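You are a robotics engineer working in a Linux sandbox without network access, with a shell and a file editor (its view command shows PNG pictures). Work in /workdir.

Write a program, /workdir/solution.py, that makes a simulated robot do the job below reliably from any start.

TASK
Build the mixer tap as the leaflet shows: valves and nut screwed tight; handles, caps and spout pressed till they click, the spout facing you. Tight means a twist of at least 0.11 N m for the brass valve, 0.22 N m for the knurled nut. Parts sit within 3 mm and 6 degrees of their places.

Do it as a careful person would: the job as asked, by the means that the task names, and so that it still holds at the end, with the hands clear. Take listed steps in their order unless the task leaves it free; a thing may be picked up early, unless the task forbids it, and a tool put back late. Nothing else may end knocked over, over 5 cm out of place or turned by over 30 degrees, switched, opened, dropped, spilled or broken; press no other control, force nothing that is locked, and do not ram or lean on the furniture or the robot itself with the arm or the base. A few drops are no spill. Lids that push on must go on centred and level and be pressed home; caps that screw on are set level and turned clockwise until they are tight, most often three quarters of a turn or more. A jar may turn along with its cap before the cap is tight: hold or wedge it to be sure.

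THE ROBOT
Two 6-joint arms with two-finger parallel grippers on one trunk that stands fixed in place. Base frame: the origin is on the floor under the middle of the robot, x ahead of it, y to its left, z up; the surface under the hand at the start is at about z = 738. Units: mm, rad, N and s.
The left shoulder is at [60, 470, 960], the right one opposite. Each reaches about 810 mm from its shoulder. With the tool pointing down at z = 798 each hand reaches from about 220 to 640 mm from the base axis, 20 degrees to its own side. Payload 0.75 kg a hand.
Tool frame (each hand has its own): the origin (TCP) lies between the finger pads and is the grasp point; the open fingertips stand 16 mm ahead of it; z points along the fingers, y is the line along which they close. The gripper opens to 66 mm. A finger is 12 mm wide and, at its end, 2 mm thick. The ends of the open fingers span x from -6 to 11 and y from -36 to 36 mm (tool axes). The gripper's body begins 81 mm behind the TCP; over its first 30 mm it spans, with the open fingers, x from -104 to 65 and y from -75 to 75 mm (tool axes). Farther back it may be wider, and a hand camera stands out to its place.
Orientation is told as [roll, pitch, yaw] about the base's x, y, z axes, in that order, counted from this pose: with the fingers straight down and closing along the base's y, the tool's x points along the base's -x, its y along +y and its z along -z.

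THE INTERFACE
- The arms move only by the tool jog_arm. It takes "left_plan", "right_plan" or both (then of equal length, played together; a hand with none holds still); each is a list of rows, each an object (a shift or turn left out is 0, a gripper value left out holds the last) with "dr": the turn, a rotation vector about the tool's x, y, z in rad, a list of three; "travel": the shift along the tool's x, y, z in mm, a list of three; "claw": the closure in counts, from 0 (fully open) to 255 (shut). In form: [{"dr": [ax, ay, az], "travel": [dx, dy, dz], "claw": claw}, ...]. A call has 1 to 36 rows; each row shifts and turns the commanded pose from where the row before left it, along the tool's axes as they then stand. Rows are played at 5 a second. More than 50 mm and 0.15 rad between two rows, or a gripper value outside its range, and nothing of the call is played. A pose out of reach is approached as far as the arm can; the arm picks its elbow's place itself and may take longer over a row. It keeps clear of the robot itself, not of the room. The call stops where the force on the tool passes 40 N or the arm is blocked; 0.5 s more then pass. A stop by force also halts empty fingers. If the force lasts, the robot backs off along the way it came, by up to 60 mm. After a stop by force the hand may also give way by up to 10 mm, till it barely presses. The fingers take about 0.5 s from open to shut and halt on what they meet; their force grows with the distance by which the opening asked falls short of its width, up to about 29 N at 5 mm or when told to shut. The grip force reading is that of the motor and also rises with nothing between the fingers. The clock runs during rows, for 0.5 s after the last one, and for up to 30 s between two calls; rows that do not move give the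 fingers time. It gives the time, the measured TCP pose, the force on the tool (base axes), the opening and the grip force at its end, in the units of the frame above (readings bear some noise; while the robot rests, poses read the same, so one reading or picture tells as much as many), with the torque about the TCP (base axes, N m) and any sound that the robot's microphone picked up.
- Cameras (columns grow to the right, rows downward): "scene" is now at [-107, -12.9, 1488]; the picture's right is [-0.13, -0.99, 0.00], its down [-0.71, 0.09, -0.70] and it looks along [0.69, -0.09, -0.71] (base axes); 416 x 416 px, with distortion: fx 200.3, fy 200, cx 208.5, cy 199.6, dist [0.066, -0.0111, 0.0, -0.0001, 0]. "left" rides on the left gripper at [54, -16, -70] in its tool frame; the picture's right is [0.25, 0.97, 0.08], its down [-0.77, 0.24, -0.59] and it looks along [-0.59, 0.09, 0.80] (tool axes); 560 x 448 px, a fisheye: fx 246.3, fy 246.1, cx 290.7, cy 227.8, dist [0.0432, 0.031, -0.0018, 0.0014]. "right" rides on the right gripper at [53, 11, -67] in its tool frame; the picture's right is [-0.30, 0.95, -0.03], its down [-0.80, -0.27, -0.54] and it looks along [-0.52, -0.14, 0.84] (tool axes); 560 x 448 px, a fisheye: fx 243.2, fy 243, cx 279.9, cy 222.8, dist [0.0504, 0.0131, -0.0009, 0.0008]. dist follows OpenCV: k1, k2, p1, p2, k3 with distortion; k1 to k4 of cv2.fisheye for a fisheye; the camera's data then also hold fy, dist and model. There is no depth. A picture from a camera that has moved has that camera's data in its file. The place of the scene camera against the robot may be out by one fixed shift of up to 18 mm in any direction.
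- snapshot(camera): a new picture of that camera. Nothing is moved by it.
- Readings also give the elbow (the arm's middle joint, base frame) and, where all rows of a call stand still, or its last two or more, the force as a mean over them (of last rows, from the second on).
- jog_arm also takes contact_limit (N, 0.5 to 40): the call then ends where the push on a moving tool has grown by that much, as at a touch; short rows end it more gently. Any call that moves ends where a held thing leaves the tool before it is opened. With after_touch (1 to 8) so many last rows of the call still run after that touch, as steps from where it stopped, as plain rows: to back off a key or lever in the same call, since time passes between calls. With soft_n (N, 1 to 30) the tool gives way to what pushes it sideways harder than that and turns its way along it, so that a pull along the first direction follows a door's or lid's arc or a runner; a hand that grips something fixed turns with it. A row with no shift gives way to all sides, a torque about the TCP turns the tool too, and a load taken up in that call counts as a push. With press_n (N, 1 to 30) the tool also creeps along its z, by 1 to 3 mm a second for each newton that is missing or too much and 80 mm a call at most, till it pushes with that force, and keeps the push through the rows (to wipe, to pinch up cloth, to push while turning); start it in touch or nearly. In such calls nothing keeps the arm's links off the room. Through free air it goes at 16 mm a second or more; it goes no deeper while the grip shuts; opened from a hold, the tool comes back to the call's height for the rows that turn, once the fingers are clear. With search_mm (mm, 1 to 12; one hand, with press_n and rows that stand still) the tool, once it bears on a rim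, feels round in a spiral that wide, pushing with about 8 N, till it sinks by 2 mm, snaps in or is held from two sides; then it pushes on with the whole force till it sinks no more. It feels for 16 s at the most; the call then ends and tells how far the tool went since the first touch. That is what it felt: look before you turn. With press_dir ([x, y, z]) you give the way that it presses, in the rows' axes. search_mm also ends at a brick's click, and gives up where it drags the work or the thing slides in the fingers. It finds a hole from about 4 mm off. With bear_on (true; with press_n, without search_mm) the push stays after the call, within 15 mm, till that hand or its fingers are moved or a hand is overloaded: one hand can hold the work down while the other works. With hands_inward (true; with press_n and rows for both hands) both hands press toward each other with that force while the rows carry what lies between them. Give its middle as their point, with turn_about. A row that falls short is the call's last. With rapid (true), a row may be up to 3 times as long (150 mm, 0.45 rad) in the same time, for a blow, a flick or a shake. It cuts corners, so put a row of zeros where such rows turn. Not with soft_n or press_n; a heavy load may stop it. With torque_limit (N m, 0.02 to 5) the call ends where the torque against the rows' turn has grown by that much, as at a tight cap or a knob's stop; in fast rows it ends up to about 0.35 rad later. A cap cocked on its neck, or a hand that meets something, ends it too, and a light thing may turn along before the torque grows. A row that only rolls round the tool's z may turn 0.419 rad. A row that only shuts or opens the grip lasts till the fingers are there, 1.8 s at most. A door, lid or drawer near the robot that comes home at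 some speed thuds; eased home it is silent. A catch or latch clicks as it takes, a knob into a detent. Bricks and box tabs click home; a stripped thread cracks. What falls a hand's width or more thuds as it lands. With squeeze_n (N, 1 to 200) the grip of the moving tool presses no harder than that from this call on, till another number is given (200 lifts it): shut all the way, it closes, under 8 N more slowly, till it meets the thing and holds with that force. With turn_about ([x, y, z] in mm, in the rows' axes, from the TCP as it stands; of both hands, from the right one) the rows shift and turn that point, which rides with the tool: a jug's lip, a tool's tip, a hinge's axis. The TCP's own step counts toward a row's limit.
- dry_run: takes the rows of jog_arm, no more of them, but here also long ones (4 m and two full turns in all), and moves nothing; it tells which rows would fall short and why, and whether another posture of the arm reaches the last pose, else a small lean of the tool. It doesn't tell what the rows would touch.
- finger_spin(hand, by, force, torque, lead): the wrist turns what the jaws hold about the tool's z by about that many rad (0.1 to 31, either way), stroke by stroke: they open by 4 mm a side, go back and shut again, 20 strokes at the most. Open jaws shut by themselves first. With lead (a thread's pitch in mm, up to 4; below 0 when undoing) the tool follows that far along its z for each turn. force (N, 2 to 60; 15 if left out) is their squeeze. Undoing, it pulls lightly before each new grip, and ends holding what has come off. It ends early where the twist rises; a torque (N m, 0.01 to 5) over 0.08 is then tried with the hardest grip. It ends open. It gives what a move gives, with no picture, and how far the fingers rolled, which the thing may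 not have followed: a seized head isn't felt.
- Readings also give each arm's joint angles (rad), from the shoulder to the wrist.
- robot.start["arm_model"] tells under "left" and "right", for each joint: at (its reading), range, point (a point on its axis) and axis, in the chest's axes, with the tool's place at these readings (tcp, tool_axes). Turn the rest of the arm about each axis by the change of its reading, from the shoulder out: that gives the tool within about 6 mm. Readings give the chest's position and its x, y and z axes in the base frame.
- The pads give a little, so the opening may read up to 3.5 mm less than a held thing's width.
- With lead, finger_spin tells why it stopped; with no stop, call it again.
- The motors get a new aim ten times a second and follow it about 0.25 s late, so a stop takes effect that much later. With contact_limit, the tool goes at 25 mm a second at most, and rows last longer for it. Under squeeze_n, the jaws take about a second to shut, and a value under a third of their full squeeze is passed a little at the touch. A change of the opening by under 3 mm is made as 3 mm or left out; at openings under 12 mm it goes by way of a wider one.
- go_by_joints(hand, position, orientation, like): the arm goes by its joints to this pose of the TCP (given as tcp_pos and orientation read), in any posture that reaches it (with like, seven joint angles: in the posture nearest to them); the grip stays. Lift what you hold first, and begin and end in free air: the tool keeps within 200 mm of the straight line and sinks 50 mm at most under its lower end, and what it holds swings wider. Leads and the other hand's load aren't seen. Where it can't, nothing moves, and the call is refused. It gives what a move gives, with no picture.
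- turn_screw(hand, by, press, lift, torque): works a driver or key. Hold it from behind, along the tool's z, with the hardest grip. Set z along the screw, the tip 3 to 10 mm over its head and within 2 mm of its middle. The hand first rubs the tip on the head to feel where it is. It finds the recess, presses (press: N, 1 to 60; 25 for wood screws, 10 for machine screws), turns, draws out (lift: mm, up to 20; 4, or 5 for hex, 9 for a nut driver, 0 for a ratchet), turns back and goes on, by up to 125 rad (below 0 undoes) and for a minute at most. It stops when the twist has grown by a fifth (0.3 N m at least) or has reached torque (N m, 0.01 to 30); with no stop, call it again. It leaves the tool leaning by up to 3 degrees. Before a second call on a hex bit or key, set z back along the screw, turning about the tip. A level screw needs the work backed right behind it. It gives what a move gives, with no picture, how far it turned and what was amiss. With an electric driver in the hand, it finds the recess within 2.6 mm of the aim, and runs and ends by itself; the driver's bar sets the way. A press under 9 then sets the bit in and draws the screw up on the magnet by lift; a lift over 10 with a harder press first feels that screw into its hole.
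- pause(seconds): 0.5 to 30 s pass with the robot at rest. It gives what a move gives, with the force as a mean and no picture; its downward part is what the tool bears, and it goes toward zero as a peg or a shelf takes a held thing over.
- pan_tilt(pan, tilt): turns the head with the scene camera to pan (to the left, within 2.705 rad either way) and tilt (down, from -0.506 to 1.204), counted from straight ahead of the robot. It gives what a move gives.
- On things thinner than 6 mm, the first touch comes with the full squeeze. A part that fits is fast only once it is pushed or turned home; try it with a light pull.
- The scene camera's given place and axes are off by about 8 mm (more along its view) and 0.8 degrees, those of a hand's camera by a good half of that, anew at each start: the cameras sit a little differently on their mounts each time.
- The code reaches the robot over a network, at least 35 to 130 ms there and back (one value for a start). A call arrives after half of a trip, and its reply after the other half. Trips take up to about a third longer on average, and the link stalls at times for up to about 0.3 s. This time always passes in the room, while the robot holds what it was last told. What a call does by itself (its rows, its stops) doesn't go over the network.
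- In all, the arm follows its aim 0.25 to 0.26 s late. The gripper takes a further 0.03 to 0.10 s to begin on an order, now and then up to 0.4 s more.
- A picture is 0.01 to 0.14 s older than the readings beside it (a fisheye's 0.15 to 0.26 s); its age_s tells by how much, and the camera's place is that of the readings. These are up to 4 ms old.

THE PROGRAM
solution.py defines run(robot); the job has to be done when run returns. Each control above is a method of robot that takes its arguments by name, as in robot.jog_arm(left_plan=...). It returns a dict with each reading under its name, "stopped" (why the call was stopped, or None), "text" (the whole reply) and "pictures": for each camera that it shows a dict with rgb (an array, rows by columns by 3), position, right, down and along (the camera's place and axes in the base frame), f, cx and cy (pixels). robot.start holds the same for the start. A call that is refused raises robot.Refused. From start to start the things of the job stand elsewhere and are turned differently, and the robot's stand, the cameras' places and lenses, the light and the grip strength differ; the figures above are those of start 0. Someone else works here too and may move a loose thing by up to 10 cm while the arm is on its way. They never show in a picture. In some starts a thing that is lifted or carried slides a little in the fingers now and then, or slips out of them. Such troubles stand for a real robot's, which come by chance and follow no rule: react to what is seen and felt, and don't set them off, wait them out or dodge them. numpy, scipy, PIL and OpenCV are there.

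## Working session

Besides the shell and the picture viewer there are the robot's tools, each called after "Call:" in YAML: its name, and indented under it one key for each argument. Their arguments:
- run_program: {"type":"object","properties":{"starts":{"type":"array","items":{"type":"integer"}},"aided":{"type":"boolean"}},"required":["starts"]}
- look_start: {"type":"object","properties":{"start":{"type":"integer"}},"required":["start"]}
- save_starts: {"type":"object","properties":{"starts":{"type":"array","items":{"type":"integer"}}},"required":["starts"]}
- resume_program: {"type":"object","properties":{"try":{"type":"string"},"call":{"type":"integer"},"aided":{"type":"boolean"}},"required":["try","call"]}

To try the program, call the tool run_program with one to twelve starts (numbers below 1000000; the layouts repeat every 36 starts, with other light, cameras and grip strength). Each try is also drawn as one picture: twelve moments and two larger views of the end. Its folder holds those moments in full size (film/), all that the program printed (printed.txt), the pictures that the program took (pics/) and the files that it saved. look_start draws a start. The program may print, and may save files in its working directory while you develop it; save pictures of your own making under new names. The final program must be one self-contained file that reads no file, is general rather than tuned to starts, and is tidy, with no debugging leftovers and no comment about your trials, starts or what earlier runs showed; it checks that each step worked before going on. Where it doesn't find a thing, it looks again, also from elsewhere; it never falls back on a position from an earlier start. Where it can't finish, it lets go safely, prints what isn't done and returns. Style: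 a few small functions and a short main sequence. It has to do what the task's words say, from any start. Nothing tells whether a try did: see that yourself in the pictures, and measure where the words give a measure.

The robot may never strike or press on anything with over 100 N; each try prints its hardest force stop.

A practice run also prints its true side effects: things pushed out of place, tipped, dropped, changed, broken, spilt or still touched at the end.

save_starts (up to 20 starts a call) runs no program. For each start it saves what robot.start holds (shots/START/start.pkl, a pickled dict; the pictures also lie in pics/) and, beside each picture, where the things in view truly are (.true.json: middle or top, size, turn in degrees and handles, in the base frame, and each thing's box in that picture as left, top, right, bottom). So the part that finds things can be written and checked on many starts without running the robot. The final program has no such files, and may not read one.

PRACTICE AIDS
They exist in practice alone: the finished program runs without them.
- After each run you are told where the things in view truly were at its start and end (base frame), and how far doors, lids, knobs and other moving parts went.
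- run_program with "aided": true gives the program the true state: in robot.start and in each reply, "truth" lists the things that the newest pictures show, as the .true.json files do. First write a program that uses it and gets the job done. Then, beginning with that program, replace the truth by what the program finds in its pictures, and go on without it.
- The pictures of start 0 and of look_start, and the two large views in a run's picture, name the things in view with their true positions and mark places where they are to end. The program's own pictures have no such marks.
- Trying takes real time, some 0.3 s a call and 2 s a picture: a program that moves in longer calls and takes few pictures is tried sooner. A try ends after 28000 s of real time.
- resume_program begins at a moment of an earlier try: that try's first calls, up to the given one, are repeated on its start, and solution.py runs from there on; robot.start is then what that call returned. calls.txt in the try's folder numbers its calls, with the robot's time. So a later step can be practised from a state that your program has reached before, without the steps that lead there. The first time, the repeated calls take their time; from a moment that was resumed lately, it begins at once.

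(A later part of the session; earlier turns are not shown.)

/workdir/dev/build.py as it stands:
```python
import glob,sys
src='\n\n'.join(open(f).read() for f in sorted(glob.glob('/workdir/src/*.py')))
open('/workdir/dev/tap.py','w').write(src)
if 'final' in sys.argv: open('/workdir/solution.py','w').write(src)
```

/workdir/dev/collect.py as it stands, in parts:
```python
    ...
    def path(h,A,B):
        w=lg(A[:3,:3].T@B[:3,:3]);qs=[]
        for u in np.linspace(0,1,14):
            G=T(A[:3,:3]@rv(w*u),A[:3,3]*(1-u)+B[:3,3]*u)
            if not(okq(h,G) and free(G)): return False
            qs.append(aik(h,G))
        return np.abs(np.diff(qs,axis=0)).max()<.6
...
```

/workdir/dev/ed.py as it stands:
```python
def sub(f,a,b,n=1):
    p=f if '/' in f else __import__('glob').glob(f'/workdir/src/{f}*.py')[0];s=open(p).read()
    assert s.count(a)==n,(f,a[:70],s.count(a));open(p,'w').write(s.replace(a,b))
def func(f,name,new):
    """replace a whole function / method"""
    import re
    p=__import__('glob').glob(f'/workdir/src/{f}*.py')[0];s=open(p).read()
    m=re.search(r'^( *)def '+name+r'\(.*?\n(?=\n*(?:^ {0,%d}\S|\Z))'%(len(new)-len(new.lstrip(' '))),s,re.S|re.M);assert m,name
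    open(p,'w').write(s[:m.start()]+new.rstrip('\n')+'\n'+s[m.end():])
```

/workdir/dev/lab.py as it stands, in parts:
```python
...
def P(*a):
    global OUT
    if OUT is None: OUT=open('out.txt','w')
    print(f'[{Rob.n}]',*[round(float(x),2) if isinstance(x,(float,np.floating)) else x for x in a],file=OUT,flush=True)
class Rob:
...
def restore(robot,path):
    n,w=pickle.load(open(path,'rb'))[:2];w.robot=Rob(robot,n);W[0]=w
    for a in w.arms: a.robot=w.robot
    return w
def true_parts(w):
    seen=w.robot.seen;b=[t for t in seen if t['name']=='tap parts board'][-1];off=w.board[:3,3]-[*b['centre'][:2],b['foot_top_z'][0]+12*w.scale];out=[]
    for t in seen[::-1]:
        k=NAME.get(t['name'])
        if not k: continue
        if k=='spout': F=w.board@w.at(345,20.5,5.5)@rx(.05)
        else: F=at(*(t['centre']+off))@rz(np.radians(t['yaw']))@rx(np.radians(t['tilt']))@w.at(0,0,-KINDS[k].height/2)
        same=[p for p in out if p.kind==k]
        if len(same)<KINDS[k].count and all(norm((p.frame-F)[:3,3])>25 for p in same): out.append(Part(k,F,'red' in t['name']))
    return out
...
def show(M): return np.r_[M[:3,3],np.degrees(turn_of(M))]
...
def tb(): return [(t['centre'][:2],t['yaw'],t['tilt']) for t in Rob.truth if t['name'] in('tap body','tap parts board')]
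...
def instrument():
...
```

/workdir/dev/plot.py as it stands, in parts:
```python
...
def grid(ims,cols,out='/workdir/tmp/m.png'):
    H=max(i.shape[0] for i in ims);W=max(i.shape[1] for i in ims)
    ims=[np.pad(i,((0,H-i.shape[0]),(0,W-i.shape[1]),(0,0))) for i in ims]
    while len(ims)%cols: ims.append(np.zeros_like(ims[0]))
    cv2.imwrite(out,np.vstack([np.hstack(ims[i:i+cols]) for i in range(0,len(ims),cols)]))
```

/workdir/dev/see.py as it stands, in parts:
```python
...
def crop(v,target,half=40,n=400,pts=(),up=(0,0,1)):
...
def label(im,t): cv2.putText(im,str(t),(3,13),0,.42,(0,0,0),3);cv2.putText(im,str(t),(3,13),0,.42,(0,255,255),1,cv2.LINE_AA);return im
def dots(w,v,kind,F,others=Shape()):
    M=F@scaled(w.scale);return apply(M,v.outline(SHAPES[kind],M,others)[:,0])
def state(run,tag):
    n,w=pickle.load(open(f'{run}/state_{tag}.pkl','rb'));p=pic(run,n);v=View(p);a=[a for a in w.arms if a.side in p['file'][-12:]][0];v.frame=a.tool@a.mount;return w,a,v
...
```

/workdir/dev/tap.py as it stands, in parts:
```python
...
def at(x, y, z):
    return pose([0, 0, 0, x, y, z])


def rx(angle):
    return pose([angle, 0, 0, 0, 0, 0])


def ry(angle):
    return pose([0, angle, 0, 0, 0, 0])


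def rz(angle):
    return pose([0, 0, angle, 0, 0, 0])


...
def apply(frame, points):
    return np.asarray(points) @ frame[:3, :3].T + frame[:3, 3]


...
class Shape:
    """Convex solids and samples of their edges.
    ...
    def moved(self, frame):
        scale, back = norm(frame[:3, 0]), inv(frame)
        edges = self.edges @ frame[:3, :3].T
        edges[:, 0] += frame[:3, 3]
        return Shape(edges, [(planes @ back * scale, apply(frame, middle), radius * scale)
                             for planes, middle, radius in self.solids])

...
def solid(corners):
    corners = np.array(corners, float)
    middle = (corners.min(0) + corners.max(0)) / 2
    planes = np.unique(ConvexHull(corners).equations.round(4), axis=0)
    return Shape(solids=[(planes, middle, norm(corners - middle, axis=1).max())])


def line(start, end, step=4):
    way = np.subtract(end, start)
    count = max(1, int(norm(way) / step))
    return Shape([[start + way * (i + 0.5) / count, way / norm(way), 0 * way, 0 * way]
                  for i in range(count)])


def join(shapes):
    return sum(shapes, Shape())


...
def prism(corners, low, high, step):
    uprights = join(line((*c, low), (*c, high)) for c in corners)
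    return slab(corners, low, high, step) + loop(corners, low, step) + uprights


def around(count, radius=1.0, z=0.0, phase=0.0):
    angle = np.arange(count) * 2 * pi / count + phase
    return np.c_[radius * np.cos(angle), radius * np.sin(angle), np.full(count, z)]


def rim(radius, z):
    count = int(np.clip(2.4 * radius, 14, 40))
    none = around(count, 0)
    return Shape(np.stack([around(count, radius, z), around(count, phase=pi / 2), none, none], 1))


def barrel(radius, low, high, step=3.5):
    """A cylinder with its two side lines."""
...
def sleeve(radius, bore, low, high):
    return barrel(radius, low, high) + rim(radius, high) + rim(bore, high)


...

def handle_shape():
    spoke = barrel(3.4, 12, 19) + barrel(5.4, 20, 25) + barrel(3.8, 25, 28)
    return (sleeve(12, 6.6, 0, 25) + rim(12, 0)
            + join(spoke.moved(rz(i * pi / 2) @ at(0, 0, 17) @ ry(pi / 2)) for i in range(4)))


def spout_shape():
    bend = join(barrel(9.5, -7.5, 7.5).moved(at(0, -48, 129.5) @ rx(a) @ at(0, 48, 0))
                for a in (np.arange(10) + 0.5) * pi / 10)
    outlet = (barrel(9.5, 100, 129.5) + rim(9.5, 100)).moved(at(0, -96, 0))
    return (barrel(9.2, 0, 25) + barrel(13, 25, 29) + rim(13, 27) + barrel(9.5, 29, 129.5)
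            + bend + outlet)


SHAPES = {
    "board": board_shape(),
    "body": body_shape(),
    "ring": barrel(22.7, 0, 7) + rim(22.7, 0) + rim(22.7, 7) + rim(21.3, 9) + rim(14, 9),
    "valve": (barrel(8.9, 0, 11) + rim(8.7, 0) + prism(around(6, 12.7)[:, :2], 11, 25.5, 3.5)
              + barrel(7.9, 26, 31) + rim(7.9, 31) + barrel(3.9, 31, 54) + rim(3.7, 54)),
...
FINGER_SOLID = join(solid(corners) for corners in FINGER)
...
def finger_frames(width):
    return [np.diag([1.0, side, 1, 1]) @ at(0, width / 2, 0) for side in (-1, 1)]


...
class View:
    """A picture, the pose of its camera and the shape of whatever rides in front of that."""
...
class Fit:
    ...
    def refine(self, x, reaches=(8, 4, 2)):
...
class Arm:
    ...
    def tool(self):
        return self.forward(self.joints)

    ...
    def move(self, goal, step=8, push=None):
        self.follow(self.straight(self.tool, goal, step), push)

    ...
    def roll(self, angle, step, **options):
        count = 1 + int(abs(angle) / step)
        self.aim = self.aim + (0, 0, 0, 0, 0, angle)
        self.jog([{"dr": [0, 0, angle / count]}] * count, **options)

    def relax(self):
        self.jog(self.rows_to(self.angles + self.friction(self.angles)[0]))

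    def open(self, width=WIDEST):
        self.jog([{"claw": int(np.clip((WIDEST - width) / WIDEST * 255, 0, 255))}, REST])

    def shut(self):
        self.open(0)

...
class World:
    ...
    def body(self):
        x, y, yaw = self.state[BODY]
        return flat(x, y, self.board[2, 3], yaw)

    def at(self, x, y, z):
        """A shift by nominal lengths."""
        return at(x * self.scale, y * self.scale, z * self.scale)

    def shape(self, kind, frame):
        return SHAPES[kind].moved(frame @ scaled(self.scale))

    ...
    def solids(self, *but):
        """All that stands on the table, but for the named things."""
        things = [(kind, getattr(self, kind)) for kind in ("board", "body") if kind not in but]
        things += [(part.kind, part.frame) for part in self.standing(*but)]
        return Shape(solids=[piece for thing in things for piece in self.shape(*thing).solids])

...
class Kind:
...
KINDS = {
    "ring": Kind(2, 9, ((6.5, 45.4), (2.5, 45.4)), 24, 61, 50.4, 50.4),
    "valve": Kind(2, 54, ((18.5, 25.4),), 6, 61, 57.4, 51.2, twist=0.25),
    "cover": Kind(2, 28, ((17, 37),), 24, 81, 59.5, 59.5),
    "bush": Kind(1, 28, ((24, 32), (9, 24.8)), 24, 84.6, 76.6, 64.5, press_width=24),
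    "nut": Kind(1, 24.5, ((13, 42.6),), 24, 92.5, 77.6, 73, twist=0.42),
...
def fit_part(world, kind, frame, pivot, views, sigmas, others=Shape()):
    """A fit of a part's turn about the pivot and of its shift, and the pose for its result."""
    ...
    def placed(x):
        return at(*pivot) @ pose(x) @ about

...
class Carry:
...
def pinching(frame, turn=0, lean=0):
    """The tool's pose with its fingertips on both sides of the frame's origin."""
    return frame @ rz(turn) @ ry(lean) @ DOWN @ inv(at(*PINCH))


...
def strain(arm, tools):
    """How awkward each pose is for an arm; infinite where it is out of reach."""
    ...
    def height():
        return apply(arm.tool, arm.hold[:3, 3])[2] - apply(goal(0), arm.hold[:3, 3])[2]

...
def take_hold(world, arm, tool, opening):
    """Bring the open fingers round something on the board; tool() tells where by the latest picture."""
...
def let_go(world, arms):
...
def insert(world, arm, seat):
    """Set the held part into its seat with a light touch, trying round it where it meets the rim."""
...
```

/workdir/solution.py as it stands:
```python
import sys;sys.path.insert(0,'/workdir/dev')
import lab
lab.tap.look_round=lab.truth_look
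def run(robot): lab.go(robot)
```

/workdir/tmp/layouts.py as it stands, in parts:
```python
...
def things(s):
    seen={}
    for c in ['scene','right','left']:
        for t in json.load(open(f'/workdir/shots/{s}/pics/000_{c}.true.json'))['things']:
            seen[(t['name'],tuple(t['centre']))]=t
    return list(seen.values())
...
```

```bash
cd /workdir && export OMP_NUM_THREADS=1 OPENBLAS_NUM_THREADS=1 && ls runs/026_start21 | tr '\n' ' ' | cut -c1-1500; grep -n -E "^\[(57[0-9]|58[0-3]|65[0-9]|66[0-9]|670)\]" runs/026_start21/out.txt | cut -c1-150; cat > tmp/v.py <<'E'
import sys;sys.path.insert(0,'/workdir/dev')
from see import *
ims=[]
for run,tag,kind in (('026_start25',742,'handle'),('026_start25',811,'handle'),('026_start25',831,'handle'),('026_start21',653,'handle'),('026_start25',939,'spout'),('026_start25',941,'spout')):
    w,a,v=state('/workdir/runs/'+run,tag)
    if a.held: F=a.tool@a.hold
    else: F=min((p for p in w.parts if p.kind==kind),key=lambda p:norm(p.frame[:3,3]-a.tool[:3,3])).frame
    c=apply(F,(0,0,12) if kind=='handle' else (0,-20,120));h=40 if kind=='handle' else 130
    ims+=[label(crop(v,c,h,320),tag),crop(v,c,h,320,[dots(w,v,kind,F)])]
grid(ims,4)
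E
python tmp/v.py
```

```text
calls.txt film film.png out.txt pics printed.txt solution.py state_108.pkl state_111.pkl state_113.pkl state_122.pkl state_124.pkl state_138.pkl state_141.pkl state_143.pkl state_149.pkl state_151.pkl state_164.pkl state_167.pkl state_170.pkl state_178.pkl state_180.pkl state_189.pkl state_257.pkl state_261.pkl state_263.pkl state_273.pkl state_283.pkl state_285.pkl state_293.pkl state_295.pkl state_307.pkl state_369.pkl state_372.pkl state_374.pkl state_384.pkl state_386.pkl state_400.pkl state_403.pkl state_405.pkl state_414.pkl state_416.pkl state_429.pkl state_432.pkl state_434.pkl state_443.pkl state_445.pkl state_460.pkl state_479.pkl state_482.pkl state_484.pkl state_490.pkl state_492.pkl state_505.pkl state_54.pkl state_566.pkl state_569.pkl state_571.pkl state_624.pkl state_628.pkl state_630.pkl state_636.pkl state_638.pkl state_653.pkl state_657.pkl state_661.pkl state_712.pkl state_715.pkl state_757.pkl state_760.pkl state_762.pkl state_770.pkl state_772.pkl state_786.pkl state_790.pkl state_792.pkl state_800.pkl state_802.pkl state_82.pkl state_822.pkl state_844.pkl state_848.pkl state_870.pkl state_874.pkl state_893.pkl state_897.pkl state_916.pkl state_920.pkl state_938.pkl state_survey54.pkl state_survey624.pkl state_survey712.pkl state_survey757.pkl 
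165:[571]    refit 0.56 handle [-344.3  112.6    0.1] y165 t0.6 T[-343.2  115.2    0. ] y167 t0
166:[582]    got -0.52 [-0.7  0.7 -0.1  0.1  0.1  0. ]
167:[583]    >> jog_arm stopped in row 8 (left hand): the held thing left the tool
168:[583] !! the arm met something; trying again
180:[653]    refit 0.4 handle [-80.4   0.1  87.9] y92 t0.7 T[-79.9   0.8  89. ] y98 t0
181:[653] == handle 80 t 1283.2
182:[653] pick right cost 12.52 leans 30 30 handle [311.7 126.8  -0.2] y21 t0.0 T[313.  120.7   0. ] y20 t0
183:[657]    refit 0.49 handle [314.4 124.9  -0.1] y19 t0.2 T[313.  120.7   0. ] y20 t0
184:[661]    refit 0.56 handle [315.4 124.5  -0.1] y20 t0.2 T[313.  120.7   0. ] y20 t0
185:[670] !! the fingers missed the handle; trying again
```

View /workdir/tmp/m.png

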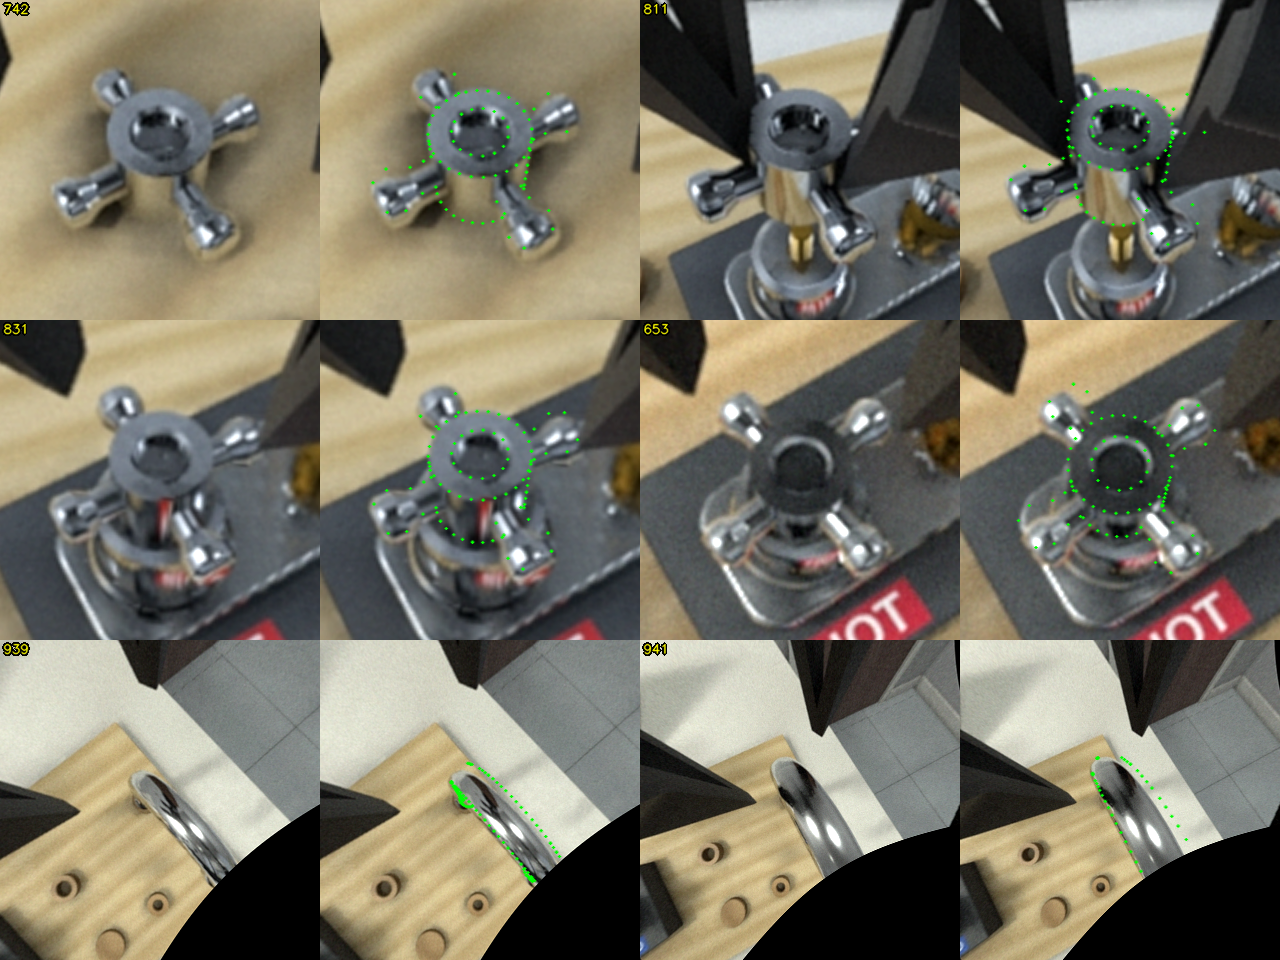

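```bash
cd /workdir && export OMP_NUM_THREADS=1 OPENBLAS_NUM_THREADS=1 && cat > tmp/v.py <<'E'
import sys;sys.path.insert(0,'/workdir/dev');sys.path.insert(0,'/workdir/tmp')
from see import *
from layouts import things
for name in ('cross handle','curved spout','red cap','brass valve','knurled nut','nylon bush','valve cover','trim ring'):
    S=[]
    for k in range(36):
        T=things(k);s=[t for t in T if t['name']=='tap parts board'][0]['size'][0]/780
        S+=[np.array(t['size'])/s for t in T if t['name']==name]
    print(name,np.mean(S,0),np.std(S,0))
ims=[]
for f in ('026_start25/state_survey54','026_start21/state_survey54','021_start23/'+[x for x in __import__('os').listdir('runs/021_start23') if 'survey' in x][0][:-4]):
    n,w,VV,parts,seen=pickle.load(open(f'runs/{f}.pkl','rb'));F=[p for p in parts if p.kind=='spout'][0].frame;L=[]
    for lens,frame,cover in VV:
        v=View(lens);v.frame=frame;v.cover=cover;L.append((len(dots(w,v,'spout',F)),v))
    for c,v in sorted(L,key=lambda l:-l[0])[:4]:
        ims.append(label(crop(v,apply(F,(0,-35,100)),115,320,[dots(w,v,'spout',F)]),c))
grid(ims,4)
E
python tmp/v.py
```

```text
cross handle [56.04 56.04 24.98] [0.3  0.3  0.27]
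curved spout [ 25.97 120.25 187.1 ] [0.25 0.34 0.28]
red cap [21.01 21.01 15.11] [0.32 0.32 0.3 ]
brass valve [25.42 22.   54.07] [0.35 0.32 0.3 ]
knurled nut [43.   43.   24.58] [0.32 0.32 0.3 ]
nylon bush [32.16 32.16 27.98] [0.22 0.22 0.23]
valve cover [38.06 38.06 27.98] [0.34 0.34 0.23]
trim ring [46.02 46.02  9.03] [0.33 0.33 0.36]
```

View /workdir/tmp/m.png

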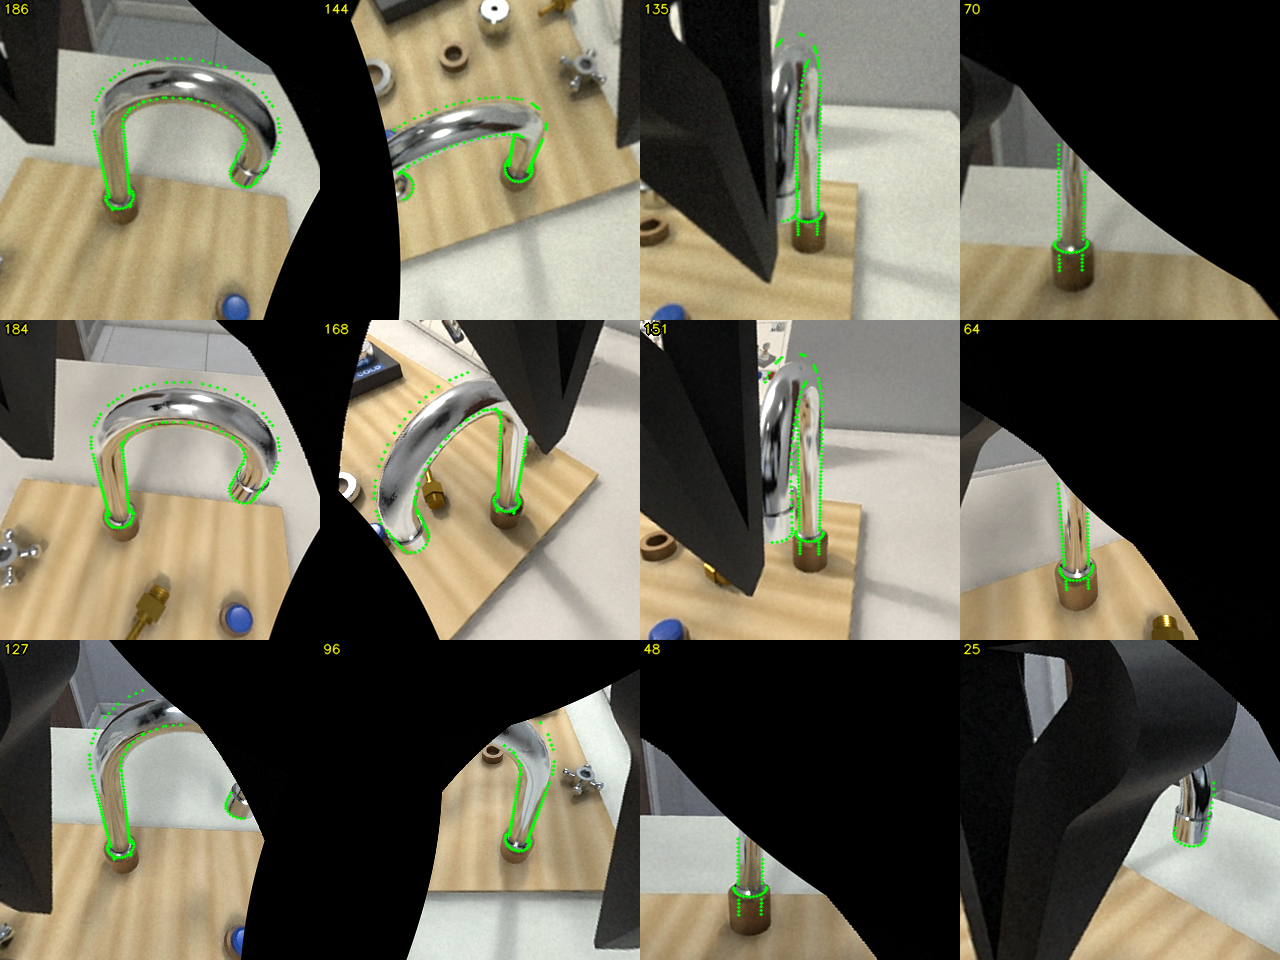

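```bash
cd /workdir && export OMP_NUM_THREADS=1 OPENBLAS_NUM_THREADS=1 && cat > tmp/shapefit.py <<'E'
import sys,re;sys.path.insert(0,'/workdir/dev')
from see import *
import tap,os
def groups(kind,runs):
    G=[]
    for run in runs:
        run='/workdir/runs/'+run
        if kind=='spout':
            f=sorted(glob.glob(run+'/state_survey*'),key=len)[0];n,w,VV,parts,seen=pickle.load(open(f,'rb'));F=[p for p in parts if p.kind=='spout'][0].frame;L=[]
            for lens,frame,cover in VV:
                v=View(lens);v.frame=frame;v.cover=cover;L.append((len(dots(w,v,'spout',F)),v))
            G.append([w,F,[v for c,v in L if c>20],Shape(solids=w.shape('board',w.board).solids),(.03,.03,.05,2,2,.7)]);continue
        for l in open(run+'/out.txt'):
            m=re.match(r'\[(\d+)\]    (refit|hold) ([\d.]+) .*?'+kind,l)
            if m and float(m[3])>.35:
                w,a,v=state(run,m[1]);v.cover=join(FINGER_SOLID.moved(a.tool@f@at(dx,0,.5)) for f in finger_frames(a.width) for dx in(-1,1))
                p=a.held or min((p for p in w.parts if p.kind==kind),key=lambda p:norm(p.frame[:3,3]-a.tool[:3,3]))
                G.append([w,a.tool@a.hold if a.held else p.frame,[v],w.solids(p),(.02,.02,.05,1.5,1.5,.7)])
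    return G
def score(G,kind,shape,update=False):
    tap.SHAPES[kind]=shape;S=[]
    for g in G:
        w,F,V,others,sig=g;fit,placed=fit_part(w,kind,F,apply(F,(0,0,20)),V,sig,others);fit.refine(np.zeros(6),(4,2));S.append(fit.support)
        if update: g[1]=placed(fit.x)
    return np.mean(S)
def descend(G,kind,make,p,steps=(1,.5,.3)):
    print('before',score(G,kind,tap.SHAPES[kind]))
    for st in steps:
        score(G,kind,make(**p),True);best=score(G,kind,make(**p))
        for k in p:
            for d in (st,-st):
                while True:
                    q={**p,k:round(p[k]+d,2)};s=score(G,kind,make(**q))
                    if s>best+.0005: best,p=s,q
                    else: break
        print(round(best,3),p,flush=True)
    score(G,kind,make(**p),True);return p
def spout(r,h,R,ro,o0,o1,c0,c1,rc):
    bend=join(barrel(r,-7.5,7.5).moved(at(0,-R,h)@rx(a)@at(0,R,0)) for a in (np.arange(10)+.5)*pi/10)
    outlet=(barrel(ro,o0,o1)+rim(ro,o0)+rim(ro,o1)+barrel(r,o1,h)).moved(at(0,-2*R,0))
    return barrel(9.2,0,c0)+barrel(rc,c0,c1)+rim(rc,c1)+barrel(r,c1,h)+bend+outlet
def handle(z,r1,a,r2,b,r3,e,R,bore):
    spoke=barrel(r1,12,a-1)+barrel(r2,a,b)+barrel(r3,b,e)+rim(r3,e)
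    return sleeve(R,bore,0,25)+rim(R,0)+join(spoke.moved(rz(i*pi/2)@at(0,0,z)@ry(pi/2)) for i in range(4))
def valve(r0,h0,rh,h1,r1,h2,rs,top):
    return barrel(r0,0,h0)+rim(r0-.2,0)+prism(around(6,rh)[:,:2],h0,h1,3.5)+barrel(r1,h1+.5,h2)+rim(r1,h2)+barrel(rs,h2,top)+rim(rs-.2,top)
if __name__=='__main__':
    kind=sys.argv[1];G=groups(kind,['026_start25','026_start21']+(['021_start23','021_start14'] if kind=='spout' else []))
    p={'spout':dict(r=8.2,h=129,R=48,ro=9.5,o0=102,o1=116,c0=25,c1=28,rc=13),'handle':dict(z=15.5,r1=3.2,a=21,r2=5,b=26,r3=3,e=28,R=12,bore=6.6),'valve':dict(r0=8.9,h0=11,rh=12.7,h1=25.5,r1=7.9,h2=31,rs=3.9,top=54)}[kind]
    p=descend(G,kind,globals()[kind],p)
    ims=[]
    for w,F,V,o,_ in G[::1 if kind=='spout' else max(1,len(G)//4)][:4]:
        v=max(V,key=lambda v:len(dots(w,v,kind,F)));ims.append(crop(v,apply(F,(0,-35,100) if kind=='spout' else (0,0,KINDS[kind].height/2)),115 if kind=='spout' else 36,320,[dots(w,v,kind,F,o)]))
    grid(ims,4,f'/workdir/tmp/m_{kind}.png')
E
(python tmp/shapefit.py spout > tmp/a.txt 2>&1; python tmp/shapefit.py valve >> tmp/a.txt 2>&1) & python tmp/shapefit.py handle; wait; cat tmp/a.txt; python -c "
import cv2,numpy as np
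cv2.imwrite('/workdir/tmp/m.png',np.vstack([cv2.imread(f'/workdir/tmp/m_{k}.png') for k in ('spout','handle','valve')]))"
```

```text
before 0.5048077030038816
before 0.44278568220092324
0.555 {'r': 9.2, 'h': 125, 'R': 48, 'ro': 11.5, 'o0': 102, 'o1': 119, 'c0': 25, 'c1': 28, 'rc': 13}
0.56 {'r': 9.2, 'h': 125.5, 'R': 48, 'ro': 11.0, 'o0': 102, 'o1': 118.5, 'c0': 25, 'c1': 28, 'rc': 13}
0.561 {'r': 9.2, 'h': 125.8, 'R': 48, 'ro': 11.0, 'o0': 102, 'o1': 118.2, 'c0': 25, 'c1': 28, 'rc': 13}
before 0.504901225410421
0.507 {'r0': 8.9, 'h0': 11, 'rh': 12.7, 'h1': 25.5, 'r1': 7.9, 'h2': 31, 'rs': 3.9, 'top': 54}
0.515 {'r0': 8.9, 'h0': 11, 'rh': 12.7, 'h1': 25.5, 'r1': 7.9, 'h2': 30.5, 'rs': 3.9, 'top': 54}
0.52 {'r0': 8.9, 'h0': 11, 'rh': 12.4, 'h1': 25.5, 'r1': 7.9, 'h2': 30.5, 'rs': 3.9, 'top': 54}Traceback (most recent call last):
  File "/workdir/tmp/shapefit.py", line 50, in <module>
    p=descend(G,kind,globals()[kind],p)
  File "/workdir/tmp/shapefit.py", line 33, in descend
    q={**p,k:round(p[k]+d,2)};s=score(G,kind,make(**q))
                                             ~~~~^^^^^
  File "/workdir/tmp/shapefit.py", line 43, in handle
    spoke=barrel(r1,12,a-1)+barrel(r2,a,b)+barrel(r3,b,e)+rim(r3,e)
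                                           ~~~~~~^^^^^^^^
  File "/workdir/dev/tap.py", line 182, in barrel
    return Shape(sides) + solid(np.vstack([around(20, radius, low), around(20, radius, high)]))
                          ~~~~~^^^^^^^^^^^^^^^^^^^^^^^^^^^^^^^^^^^^^^^^^^^^^^^^^^^^^^^^^^^^^^^^
  File "/workdir/dev/tap.py", line 133, in solid
    planes = np.unique(ConvexHull(corners).equations.round(4), axis=0)
                       ~~~~~~~~~~^^^^^^^^^
  File "scipy/spatial/_qhull.pyx", line 2492, in scipy.spatial._qhull.ConvexHull.__init__
  File "scipy/spatial/_qhull.pyx", line 356, in scipy.spatial._qhull._Qhull.__init__
scipy.spatial._qhull.QhullError: QH6154 Qhull precision error: Initial simplex is flat (facet 1 is coplanar with the interior point)

While executing:  | qhull i Qt
Options selected for Qhull 2020.2.r 2020/08/31:
  run-id 1012473039  incidence  Qtriangulate  _pre-merge  _zero-centrum
  _max-width  6  Error-roundoff 2.7e-14  _one-merge 1.9e-13
  _near-inside 9.6e-13  Visible-distance 5.5e-14  U-max-coplanar 5.5e-14
  Width-outside 1.1e-13  _wide-facet 3.3e-13  _maxoutside 2.2e-13

The input to qhull appears to be less than 3 dimensional, or a
computation has overflowed.

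Qhull could not construct a clearly convex simplex from points:
- p5(v4): 1.8e-16     3    26
- p15(v3): -5.5e-16    -3    26
- p0(v2):     3     0    26
- p10(v1):    -3 3.7e-16    26

The center point is coplanar with a facet, or a vertex is coplanar
with a neighboring facet.  The maximum round off error for
computing distances is 2.7e-14.  The center point, facets and distances
to the center point are as follows:

center point -1.11e-16 9.185e-17       26

facet p15 p0 p10 distance=    0
facet p5 p0 p10 distance=    0
facet p5 p15 p10 distance=    0
facet p5 p15 p0 distance=    0

These points either have a maximum or minimum x-coordinate, or
they maximize the determinant for k coordinates.  Trial points
are first selected from points that maximize a coordinate.

The min and max coordinates for each dimension are:
  0:        -3         3  difference=    6
  1:        -3         3  difference=    6
  2:        26        26  difference=    0

If the input should be full dimensional, you have several options that
may determine an initial simplex:
  - use 'QJ'  to joggle the input and make it full dimensional
  - use 'QbB' to scale the points to the unit cube
  - use 'QR0' to randomly rotate the input for different maximum points
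  - use 'Qs'  to search all points for the initial simplex
  - use 'En'  to specify a maximum roundoff error less than 2.7e-14.
  - trace execution with 'T3' to see the determinant for each point.

If the input is lower dimensional:
  - use 'QJ' to joggle the input and make it full dimensional
  - use 'Qbk:0Bk:0' to delete coordinate k from the input.  You should
    pick the coordinate with the least range.  The hull will have the
    correct topology.
  - determine the flat containing the points, rotate the points
    into a coordinate plane, and delete the other coordinates.
  - add one or more points to make the input full dimensional.

[ WARN:0@0.021] global loadsave.cpp:275 findDecoder imread_('/workdir/tmp/m_handle.png'): can't open/read file: check file path/integrity
Traceback (most recent call last):
  File "<string>", line 3, in <module>
    cv2.imwrite('/workdir/tmp/m.png',np.vstack([cv2.imread(f'/workdir/tmp/m_{k}.png') for k in ('spout','handle','valve')]))
                                     ~~~~~~~~~^^^^^^^^^^^^^^^^^^^^^^^^^^^^^^^^^^^^^^^^^^^^^^^^^^^^^^^^^^^^^^^^^^^^^^^^^^^^^
ValueError: all the input arrays must have same number of dimensions, but the array at index 0 has 3 dimension(s) and the array at index 1 has 2 dimension(s)
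```

View /workdir/tmp/m.png

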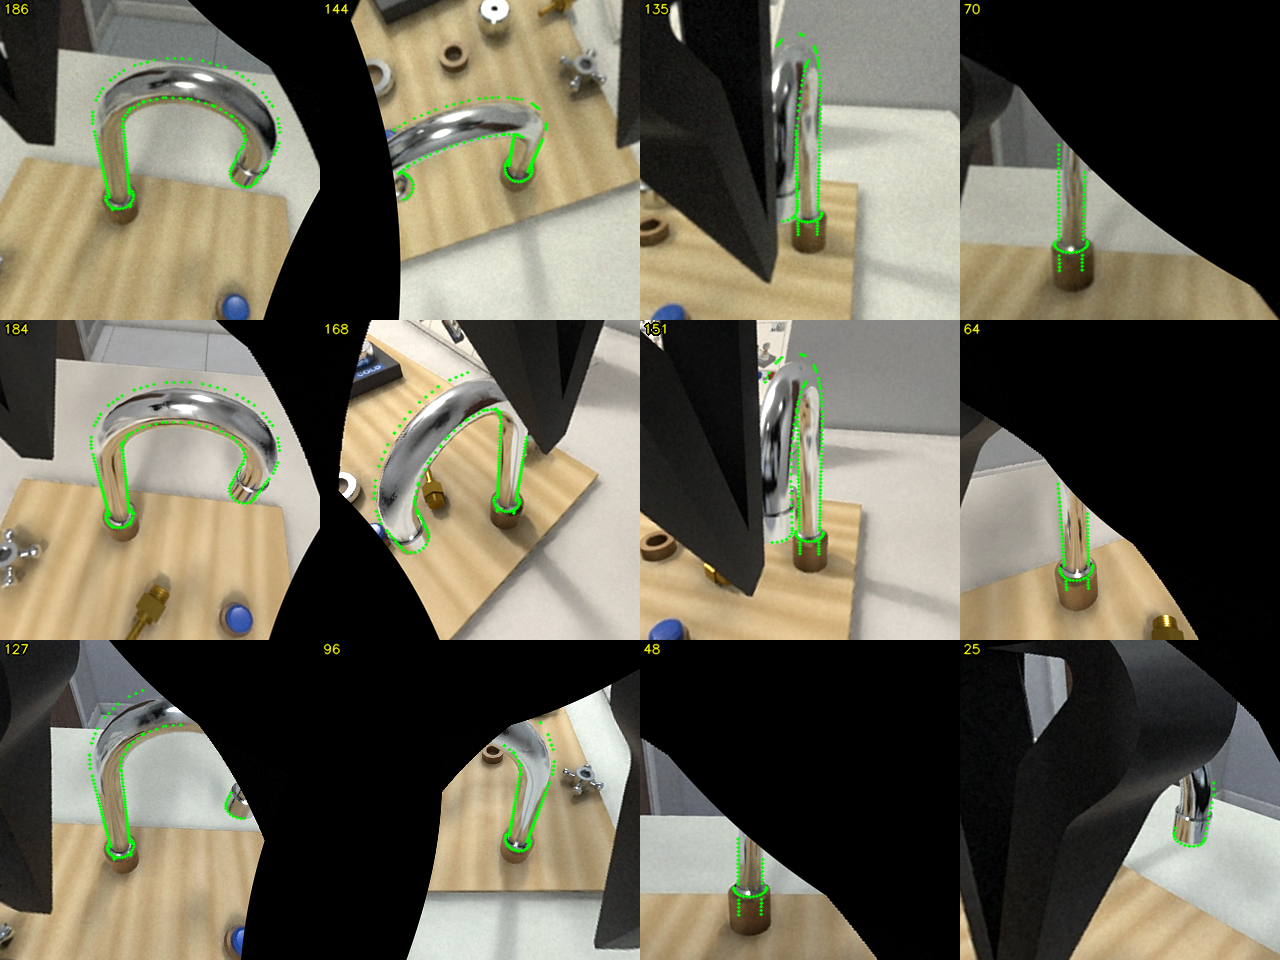

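```bash
cd /workdir && export OMP_NUM_THREADS=1 OPENBLAS_NUM_THREADS=1 && sed -i 's/barrel(r3,b,e)+rim(r3,e)/barrel(r3,min(b,e-.3),e)+rim(r3,e)/' tmp/shapefit.py && python tmp/shapefit.py handle 2>&1 | tail -5; python -c "
import cv2,numpy as np
cv2.imwrite('/workdir/tmp/m.png',np.vstack([cv2.imread(f'/workdir/tmp/m_{k}.png') for k in ('spout','handle','valve')]))"
```

```text
before 0.5048077030038816
0.539 {'z': 14.5, 'r1': 3.2, 'a': 20, 'r2': 5, 'b': 26, 'r3': 3, 'e': 25, 'R': 12, 'bore': 6.6}
0.56 {'z': 14.5, 'r1': 3.2, 'a': 19.5, 'r2': 4.5, 'b': 26, 'r3': 3, 'e': 25, 'R': 12, 'bore': 7.1}
0.564 {'z': 14.5, 'r1': 3.2, 'a': 19.5, 'r2': 4.5, 'b': 26, 'r3': 3, 'e': 25, 'R': 12, 'bore': 7.1}
```

View /workdir/tmp/m.png

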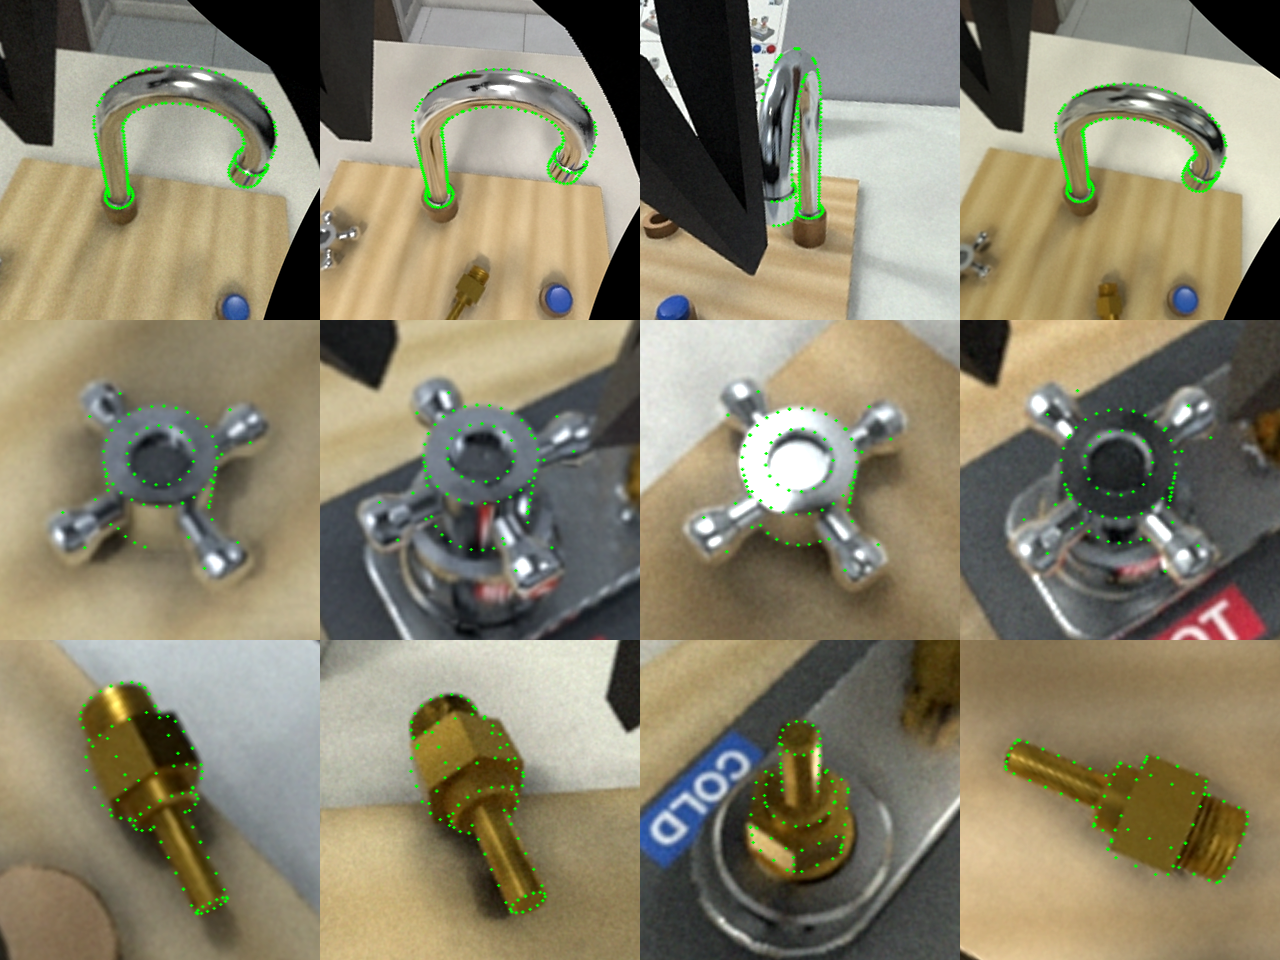

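```bash
cd /workdir && export OMP_NUM_THREADS=1 OPENBLAS_NUM_THREADS=1 && grep -h "hold.*handle" runs/026_start2*/out.txt | cut -c1-150; cat > tmp/e.py <<'E'
import sys;sys.path.insert(0,'/workdir/dev')
from ed import *
func('b','barrel','''def turned(profile, step=3.5):
    """A convex solid of revolution with its side lines, from pairs of radius and height."""
    points, samples = np.array([(radius, 0, z) for radius, z in profile], float), []
    normals = np.cross((0, 1, 0), np.diff(points, axis=0))
    for start, end, normal in zip(points, points[1:], normals):
        samples += [(point, way, apply(rz(-pi / 32), normal), apply(rz(pi / 32), normal))
                    for point, way, _, _ in line(start, end, step).edges]
    samples += [(point, (0, 1, 0), *pair) for point, *pair in zip(points[1:], normals, normals[1:])]
    return (join(Shape(samples).moved(rz(i * pi / 16)) for i in range(32))
            + solid(np.vstack([around(20, radius, z) for radius, z in profile])))


def barrel(radius, low, high):
    return turned([(radius, low), (radius, high)])
''')
func('b','spout_shape','''def spout_shape():
    bend = join(barrel(9.1, -7.5, 7.5).moved(at(0, -48, 129.5) @ rx(a) @ at(0, 48, 0))
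                for a in (np.arange(10) + 0.5) * pi / 10)
    outlet = barrel(11, 105.5, 122) + rim(11, 105.5) + rim(11, 122) + barrel(9.1, 122, 129.5)
    return (barrel(9.2, 0, 28.5) + rim(9.2, 0) + barrel(13, 28.5, 31.7) + rim(13, 31.7)
            + barrel(9.1, 31.7, 129.5) + bend + outlet.moved(at(0, -96, 0)))
''')
sub('dev/lab.py','w.at(345,20.5,5.5)','w.at(345,20.5,2)',2)
sub('tmp/shapefit.py','''def handle(z,r1,a,r2,b,r3,e,R,bore):
    spoke=barrel(r1,12,a-1)+barrel(r2,a,b)+barrel(r3,min(b,e-.3),e)+rim(r3,e)''','''def handle(z,r1,a,r2,b,r3,c,r4,d,e,R,bore):
    spoke=turned([(r1,12),(r1,a)],2)+turned([(r1,a),(r2,b),(r3,c),(r4,d),(.5,e)],1.5)''')
sub('tmp/shapefit.py','z=15.5,r1=3.2,a=21,r2=5,b=26,r3=3,e=28,R=12,bore=6.6','z=14.5,r1=3.2,a=18,r2=4.8,b=22,r3=4.8,c=25.2,r4=3,d=27.4,e=28.05,R=12,bore=7')
sub('tmp/shapefit.py','(.02,.02,.05,1.5,1.5,.7)','(.02,.02,.1,1.5,1.5,.7)')
E
python tmp/e.py && python dev/build.py && python tmp/shapefit.py handle 2>&1 | tail -5
```

```text
[636]    hold 0.39 0.71 [ 3.8  0.2 33. ] handle [-83.8  -4.3 138.5] y88 t1.8 T[-83.1  -2.2 135.6] y91 t1
[638]    hold 0.47 0.7 [ 3.2  0.2 34.8] handle [-80.1   0.4 108.2] y90 t0.4 T[-79.9   1.8 107.2] y92 t1
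[770]    hold 0.6 0.62 [11.2 -0.2 24.8] handle [ 80.2  -0.7 142. ] y90 t0.7 T[ 79.    1.3 141.6] y90 t1
[772]    hold 0.61 0.65 [11.3 -0.2 24.7] handle [ 80.6   1.5 109.1] y90 t0.2 T[ 80.1   2.3 109.3] y89 t1
[811]    hold 0.51 0.72 [ 5.5 -0.1 29.2] handle [-81.8  -2.5 137. ] y-88 t0.1 T[-81.9  -1.3 138.1] y-91 t1
[813]    hold 0.52 0.73 [ 5.4  0.1 28.9] handle [-82.5  -2.8 105.4] y-89 t0.5 T[-83.   -2.3 105.8] y-93 t0
[844]    hold 0.46 0.68 [ 3.4 -0.2 27.7] handle [ 83.7  -2.7 136.5] y-0 t0.9 T[ 84.7  -1.9 136. ] y0 t1
[846]    hold 0.47 0.67 [ 3.6 -0.1 27.4] handle [ 81.   -0.1 110.6] y0 t0.5 T[ 81.9   1.3 110.9] y0 t0
before 0.5083471934500684
0.545 {'z': 14.5, 'r1': 3.2, 'a': 18, 'r2': 4.8, 'b': 24, 'r3': 4.8, 'c': 25.2, 'r4': 3, 'd': 27.4, 'e': 27.05, 'R': 12, 'bore': 7}
0.567 {'z': 14.5, 'r1': 3.2, 'a': 18, 'r2': 4.8, 'b': 23.5, 'r3': 4.8, 'c': 25.7, 'r4': 1.0, 'd': 27.4, 'e': 27.05, 'R': 12, 'bore': 7}
0.574 {'z': 14.2, 'r1': 3.2, 'a': 18, 'r2': 4.8, 'b': 23.5, 'r3': 4.8, 'c': 26.0, 'r4': 1.0, 'd': 27.4, 'e': 27.05, 'R': 12, 'bore': 7}
```

View /workdir/tmp/m_handle.png

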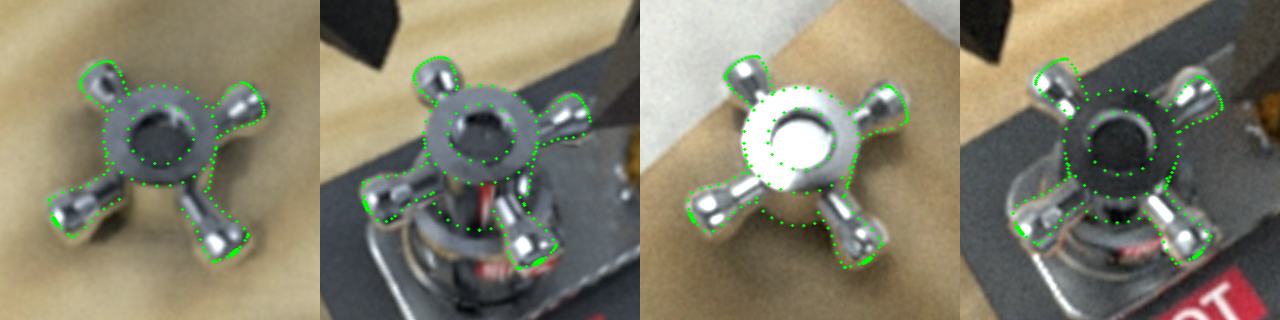

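```bash
cd /workdir && export OMP_NUM_THREADS=1 OPENBLAS_NUM_THREADS=1 && cat > tmp/e.py <<'E'
import sys;sys.path.insert(0,'/workdir/dev')
from ed import *
func('b','handle_shape','''def handle_shape():
    spoke = turned([(3.2, 12), (3.2, 18)], 2) + turned([(3.2, 18), (4.8, 23), (4.8, 25.7), (2.5, 27.6)], 1.5)
    return (sleeve(12, 6.9, 0, 25) + rim(12, 0)
            + join(spoke.moved(rz(i * pi / 2) @ at(0, 0, 14.3) @ ry(pi / 2)) for i in range(4)))
''')
sub('b','prism(around(6, 12.7)','prism(around(6, 12.5)')
E
python tmp/e.py && python dev/build.py && cat > solution.py <<'E'
import sys;sys.path.insert(0,'/workdir/dev')
from lab import *
def run(robot):
    instrument();w=restore(robot,'/workdir/runs/026_start25/state_80.pkl');arm=w.arms[1]
    grips=np.array([pinching(w.at(0,0,33),t) for t in (0,pi)]);grip=grips[strain(arm,w.body@grips).argmin()]
    take_hold(w,arm,lambda:w.body@grip,66);arm.shut();start=arm.tool
    def log(t): P(t,'F',arm.force,'tw',arm.twist,'w',arm.width,'pos',show(inv(start)@arm.tool),'err',(arm.aim-arm.angles)*1000,Rob.last['right_wrist_torque'])
    log('shut');P(arm.angles)
    for pull,sg in ((0,1),(6,-1),(12,1),(16,-1)):
        arm.relax();arm.move(at(0,0,start[2,3]-arm.tool[2,3]+(7 if pull else 0))@arm.tool,push=-pull);log(f'pull {pull}')
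        for i in range(7):
            arm.roll(sg*(.04 if i<4 else .15),.05);log('  roll')
            if arm.stopped: break
        w.robot.snapshot(camera='scene');P(tb())
    let_go(w,[arm])
E
```

```text
(no output)
```

Call:
resume_program:
  try: "026_start25"
  call: 80
  aided: true

```text
start 25: the program ran to its end; ended at 181 s after 52 calls; force stops 0; side effects: tap board was pushed out of place; picture: runs/027_start25/film.png
truly, at the start (base frame, mm): tap body middle [393.0, -7.0, 786.0], turned -83.0 degrees; trim ring middle [349.0, 163.0, 756.0], turned 130.0 degrees; valve cover middle [535.0, 326.0, 757.0], turned -127.0 degrees; trim ring middle [320.0, -210.0, 756.0], turned -93.0 degrees; valve cover middle [476.0, -188.0, 757.0], turned 169.0 degrees; nylon bush middle [476.0, 394.0, 746.0], turned 31.0 degrees; brass valve middle [300.0, 162.0, 754.0], turned 160.0 degrees; cross handle middle [482.0, 226.0, 756.0], turned 163.0 degrees; red cap middle [348.0, 245.0, 758.0], turned -93.0 degrees; brass valve middle [555.0, -196.0, 755.0], turned -78.0 degrees; cross handle middle [540.0, -289.0, 756.0], turned -142.0 degrees; blue cap middle [316.0, -289.0, 758.0], turned -93.0 degrees; knurled nut middle [508.0, 32.0, 756.0], turned -36.0 degrees; curved spout middle [375.0, -367.0, 837.0], turned -93.0 degrees; tap parts board middle [426.0, -27.0, 753.0], turned -93.0 degrees; tap leaflet middle [758.0, -88.0, 864.0], turned -107.0 degrees
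truly, at the end (base frame, mm): tap body middle [380.0, -114.0, 786.0], turned -77.0 degrees; trim ring middle [330.0, 53.0, 756.0], turned 130.0 degrees; valve cover middle [516.0, 215.0, 757.0], turned -127.0 degrees; trim ring middle [298.0, -320.0, 756.0], turned -94.0 degrees; valve cover middle [454.0, -299.0, 757.0], turned 169.0 degrees; nylon bush middle [476.0, 394.0, 746.0], turned 31.0 degrees; brass valve middle [281.0, 52.0, 754.0], turned 160.0 degrees; cross handle middle [463.0, 115.0, 756.0], turned 163.0 degrees; red cap middle [328.0, 135.0, 758.0], turned -94.0 degrees; brass valve middle [533.0, -307.0, 755.0], turned -78.0 degrees; cross handle middle [518.0, -400.0, 756.0], turned -143.0 degrees; blue cap middle [293.0, -399.0, 758.0], turned -94.0 degrees; knurled nut middle [488.0, -78.0, 756.0], turned -37.0 degrees; curved spout middle [352.0, -478.0, 837.0], turned -94.0 degrees; tap parts board middle [405.0, -138.0, 753.0], turned -94.0 degrees; tap leaflet middle [758.0, -88.0, 864.0], turned -107.0 degrees
```

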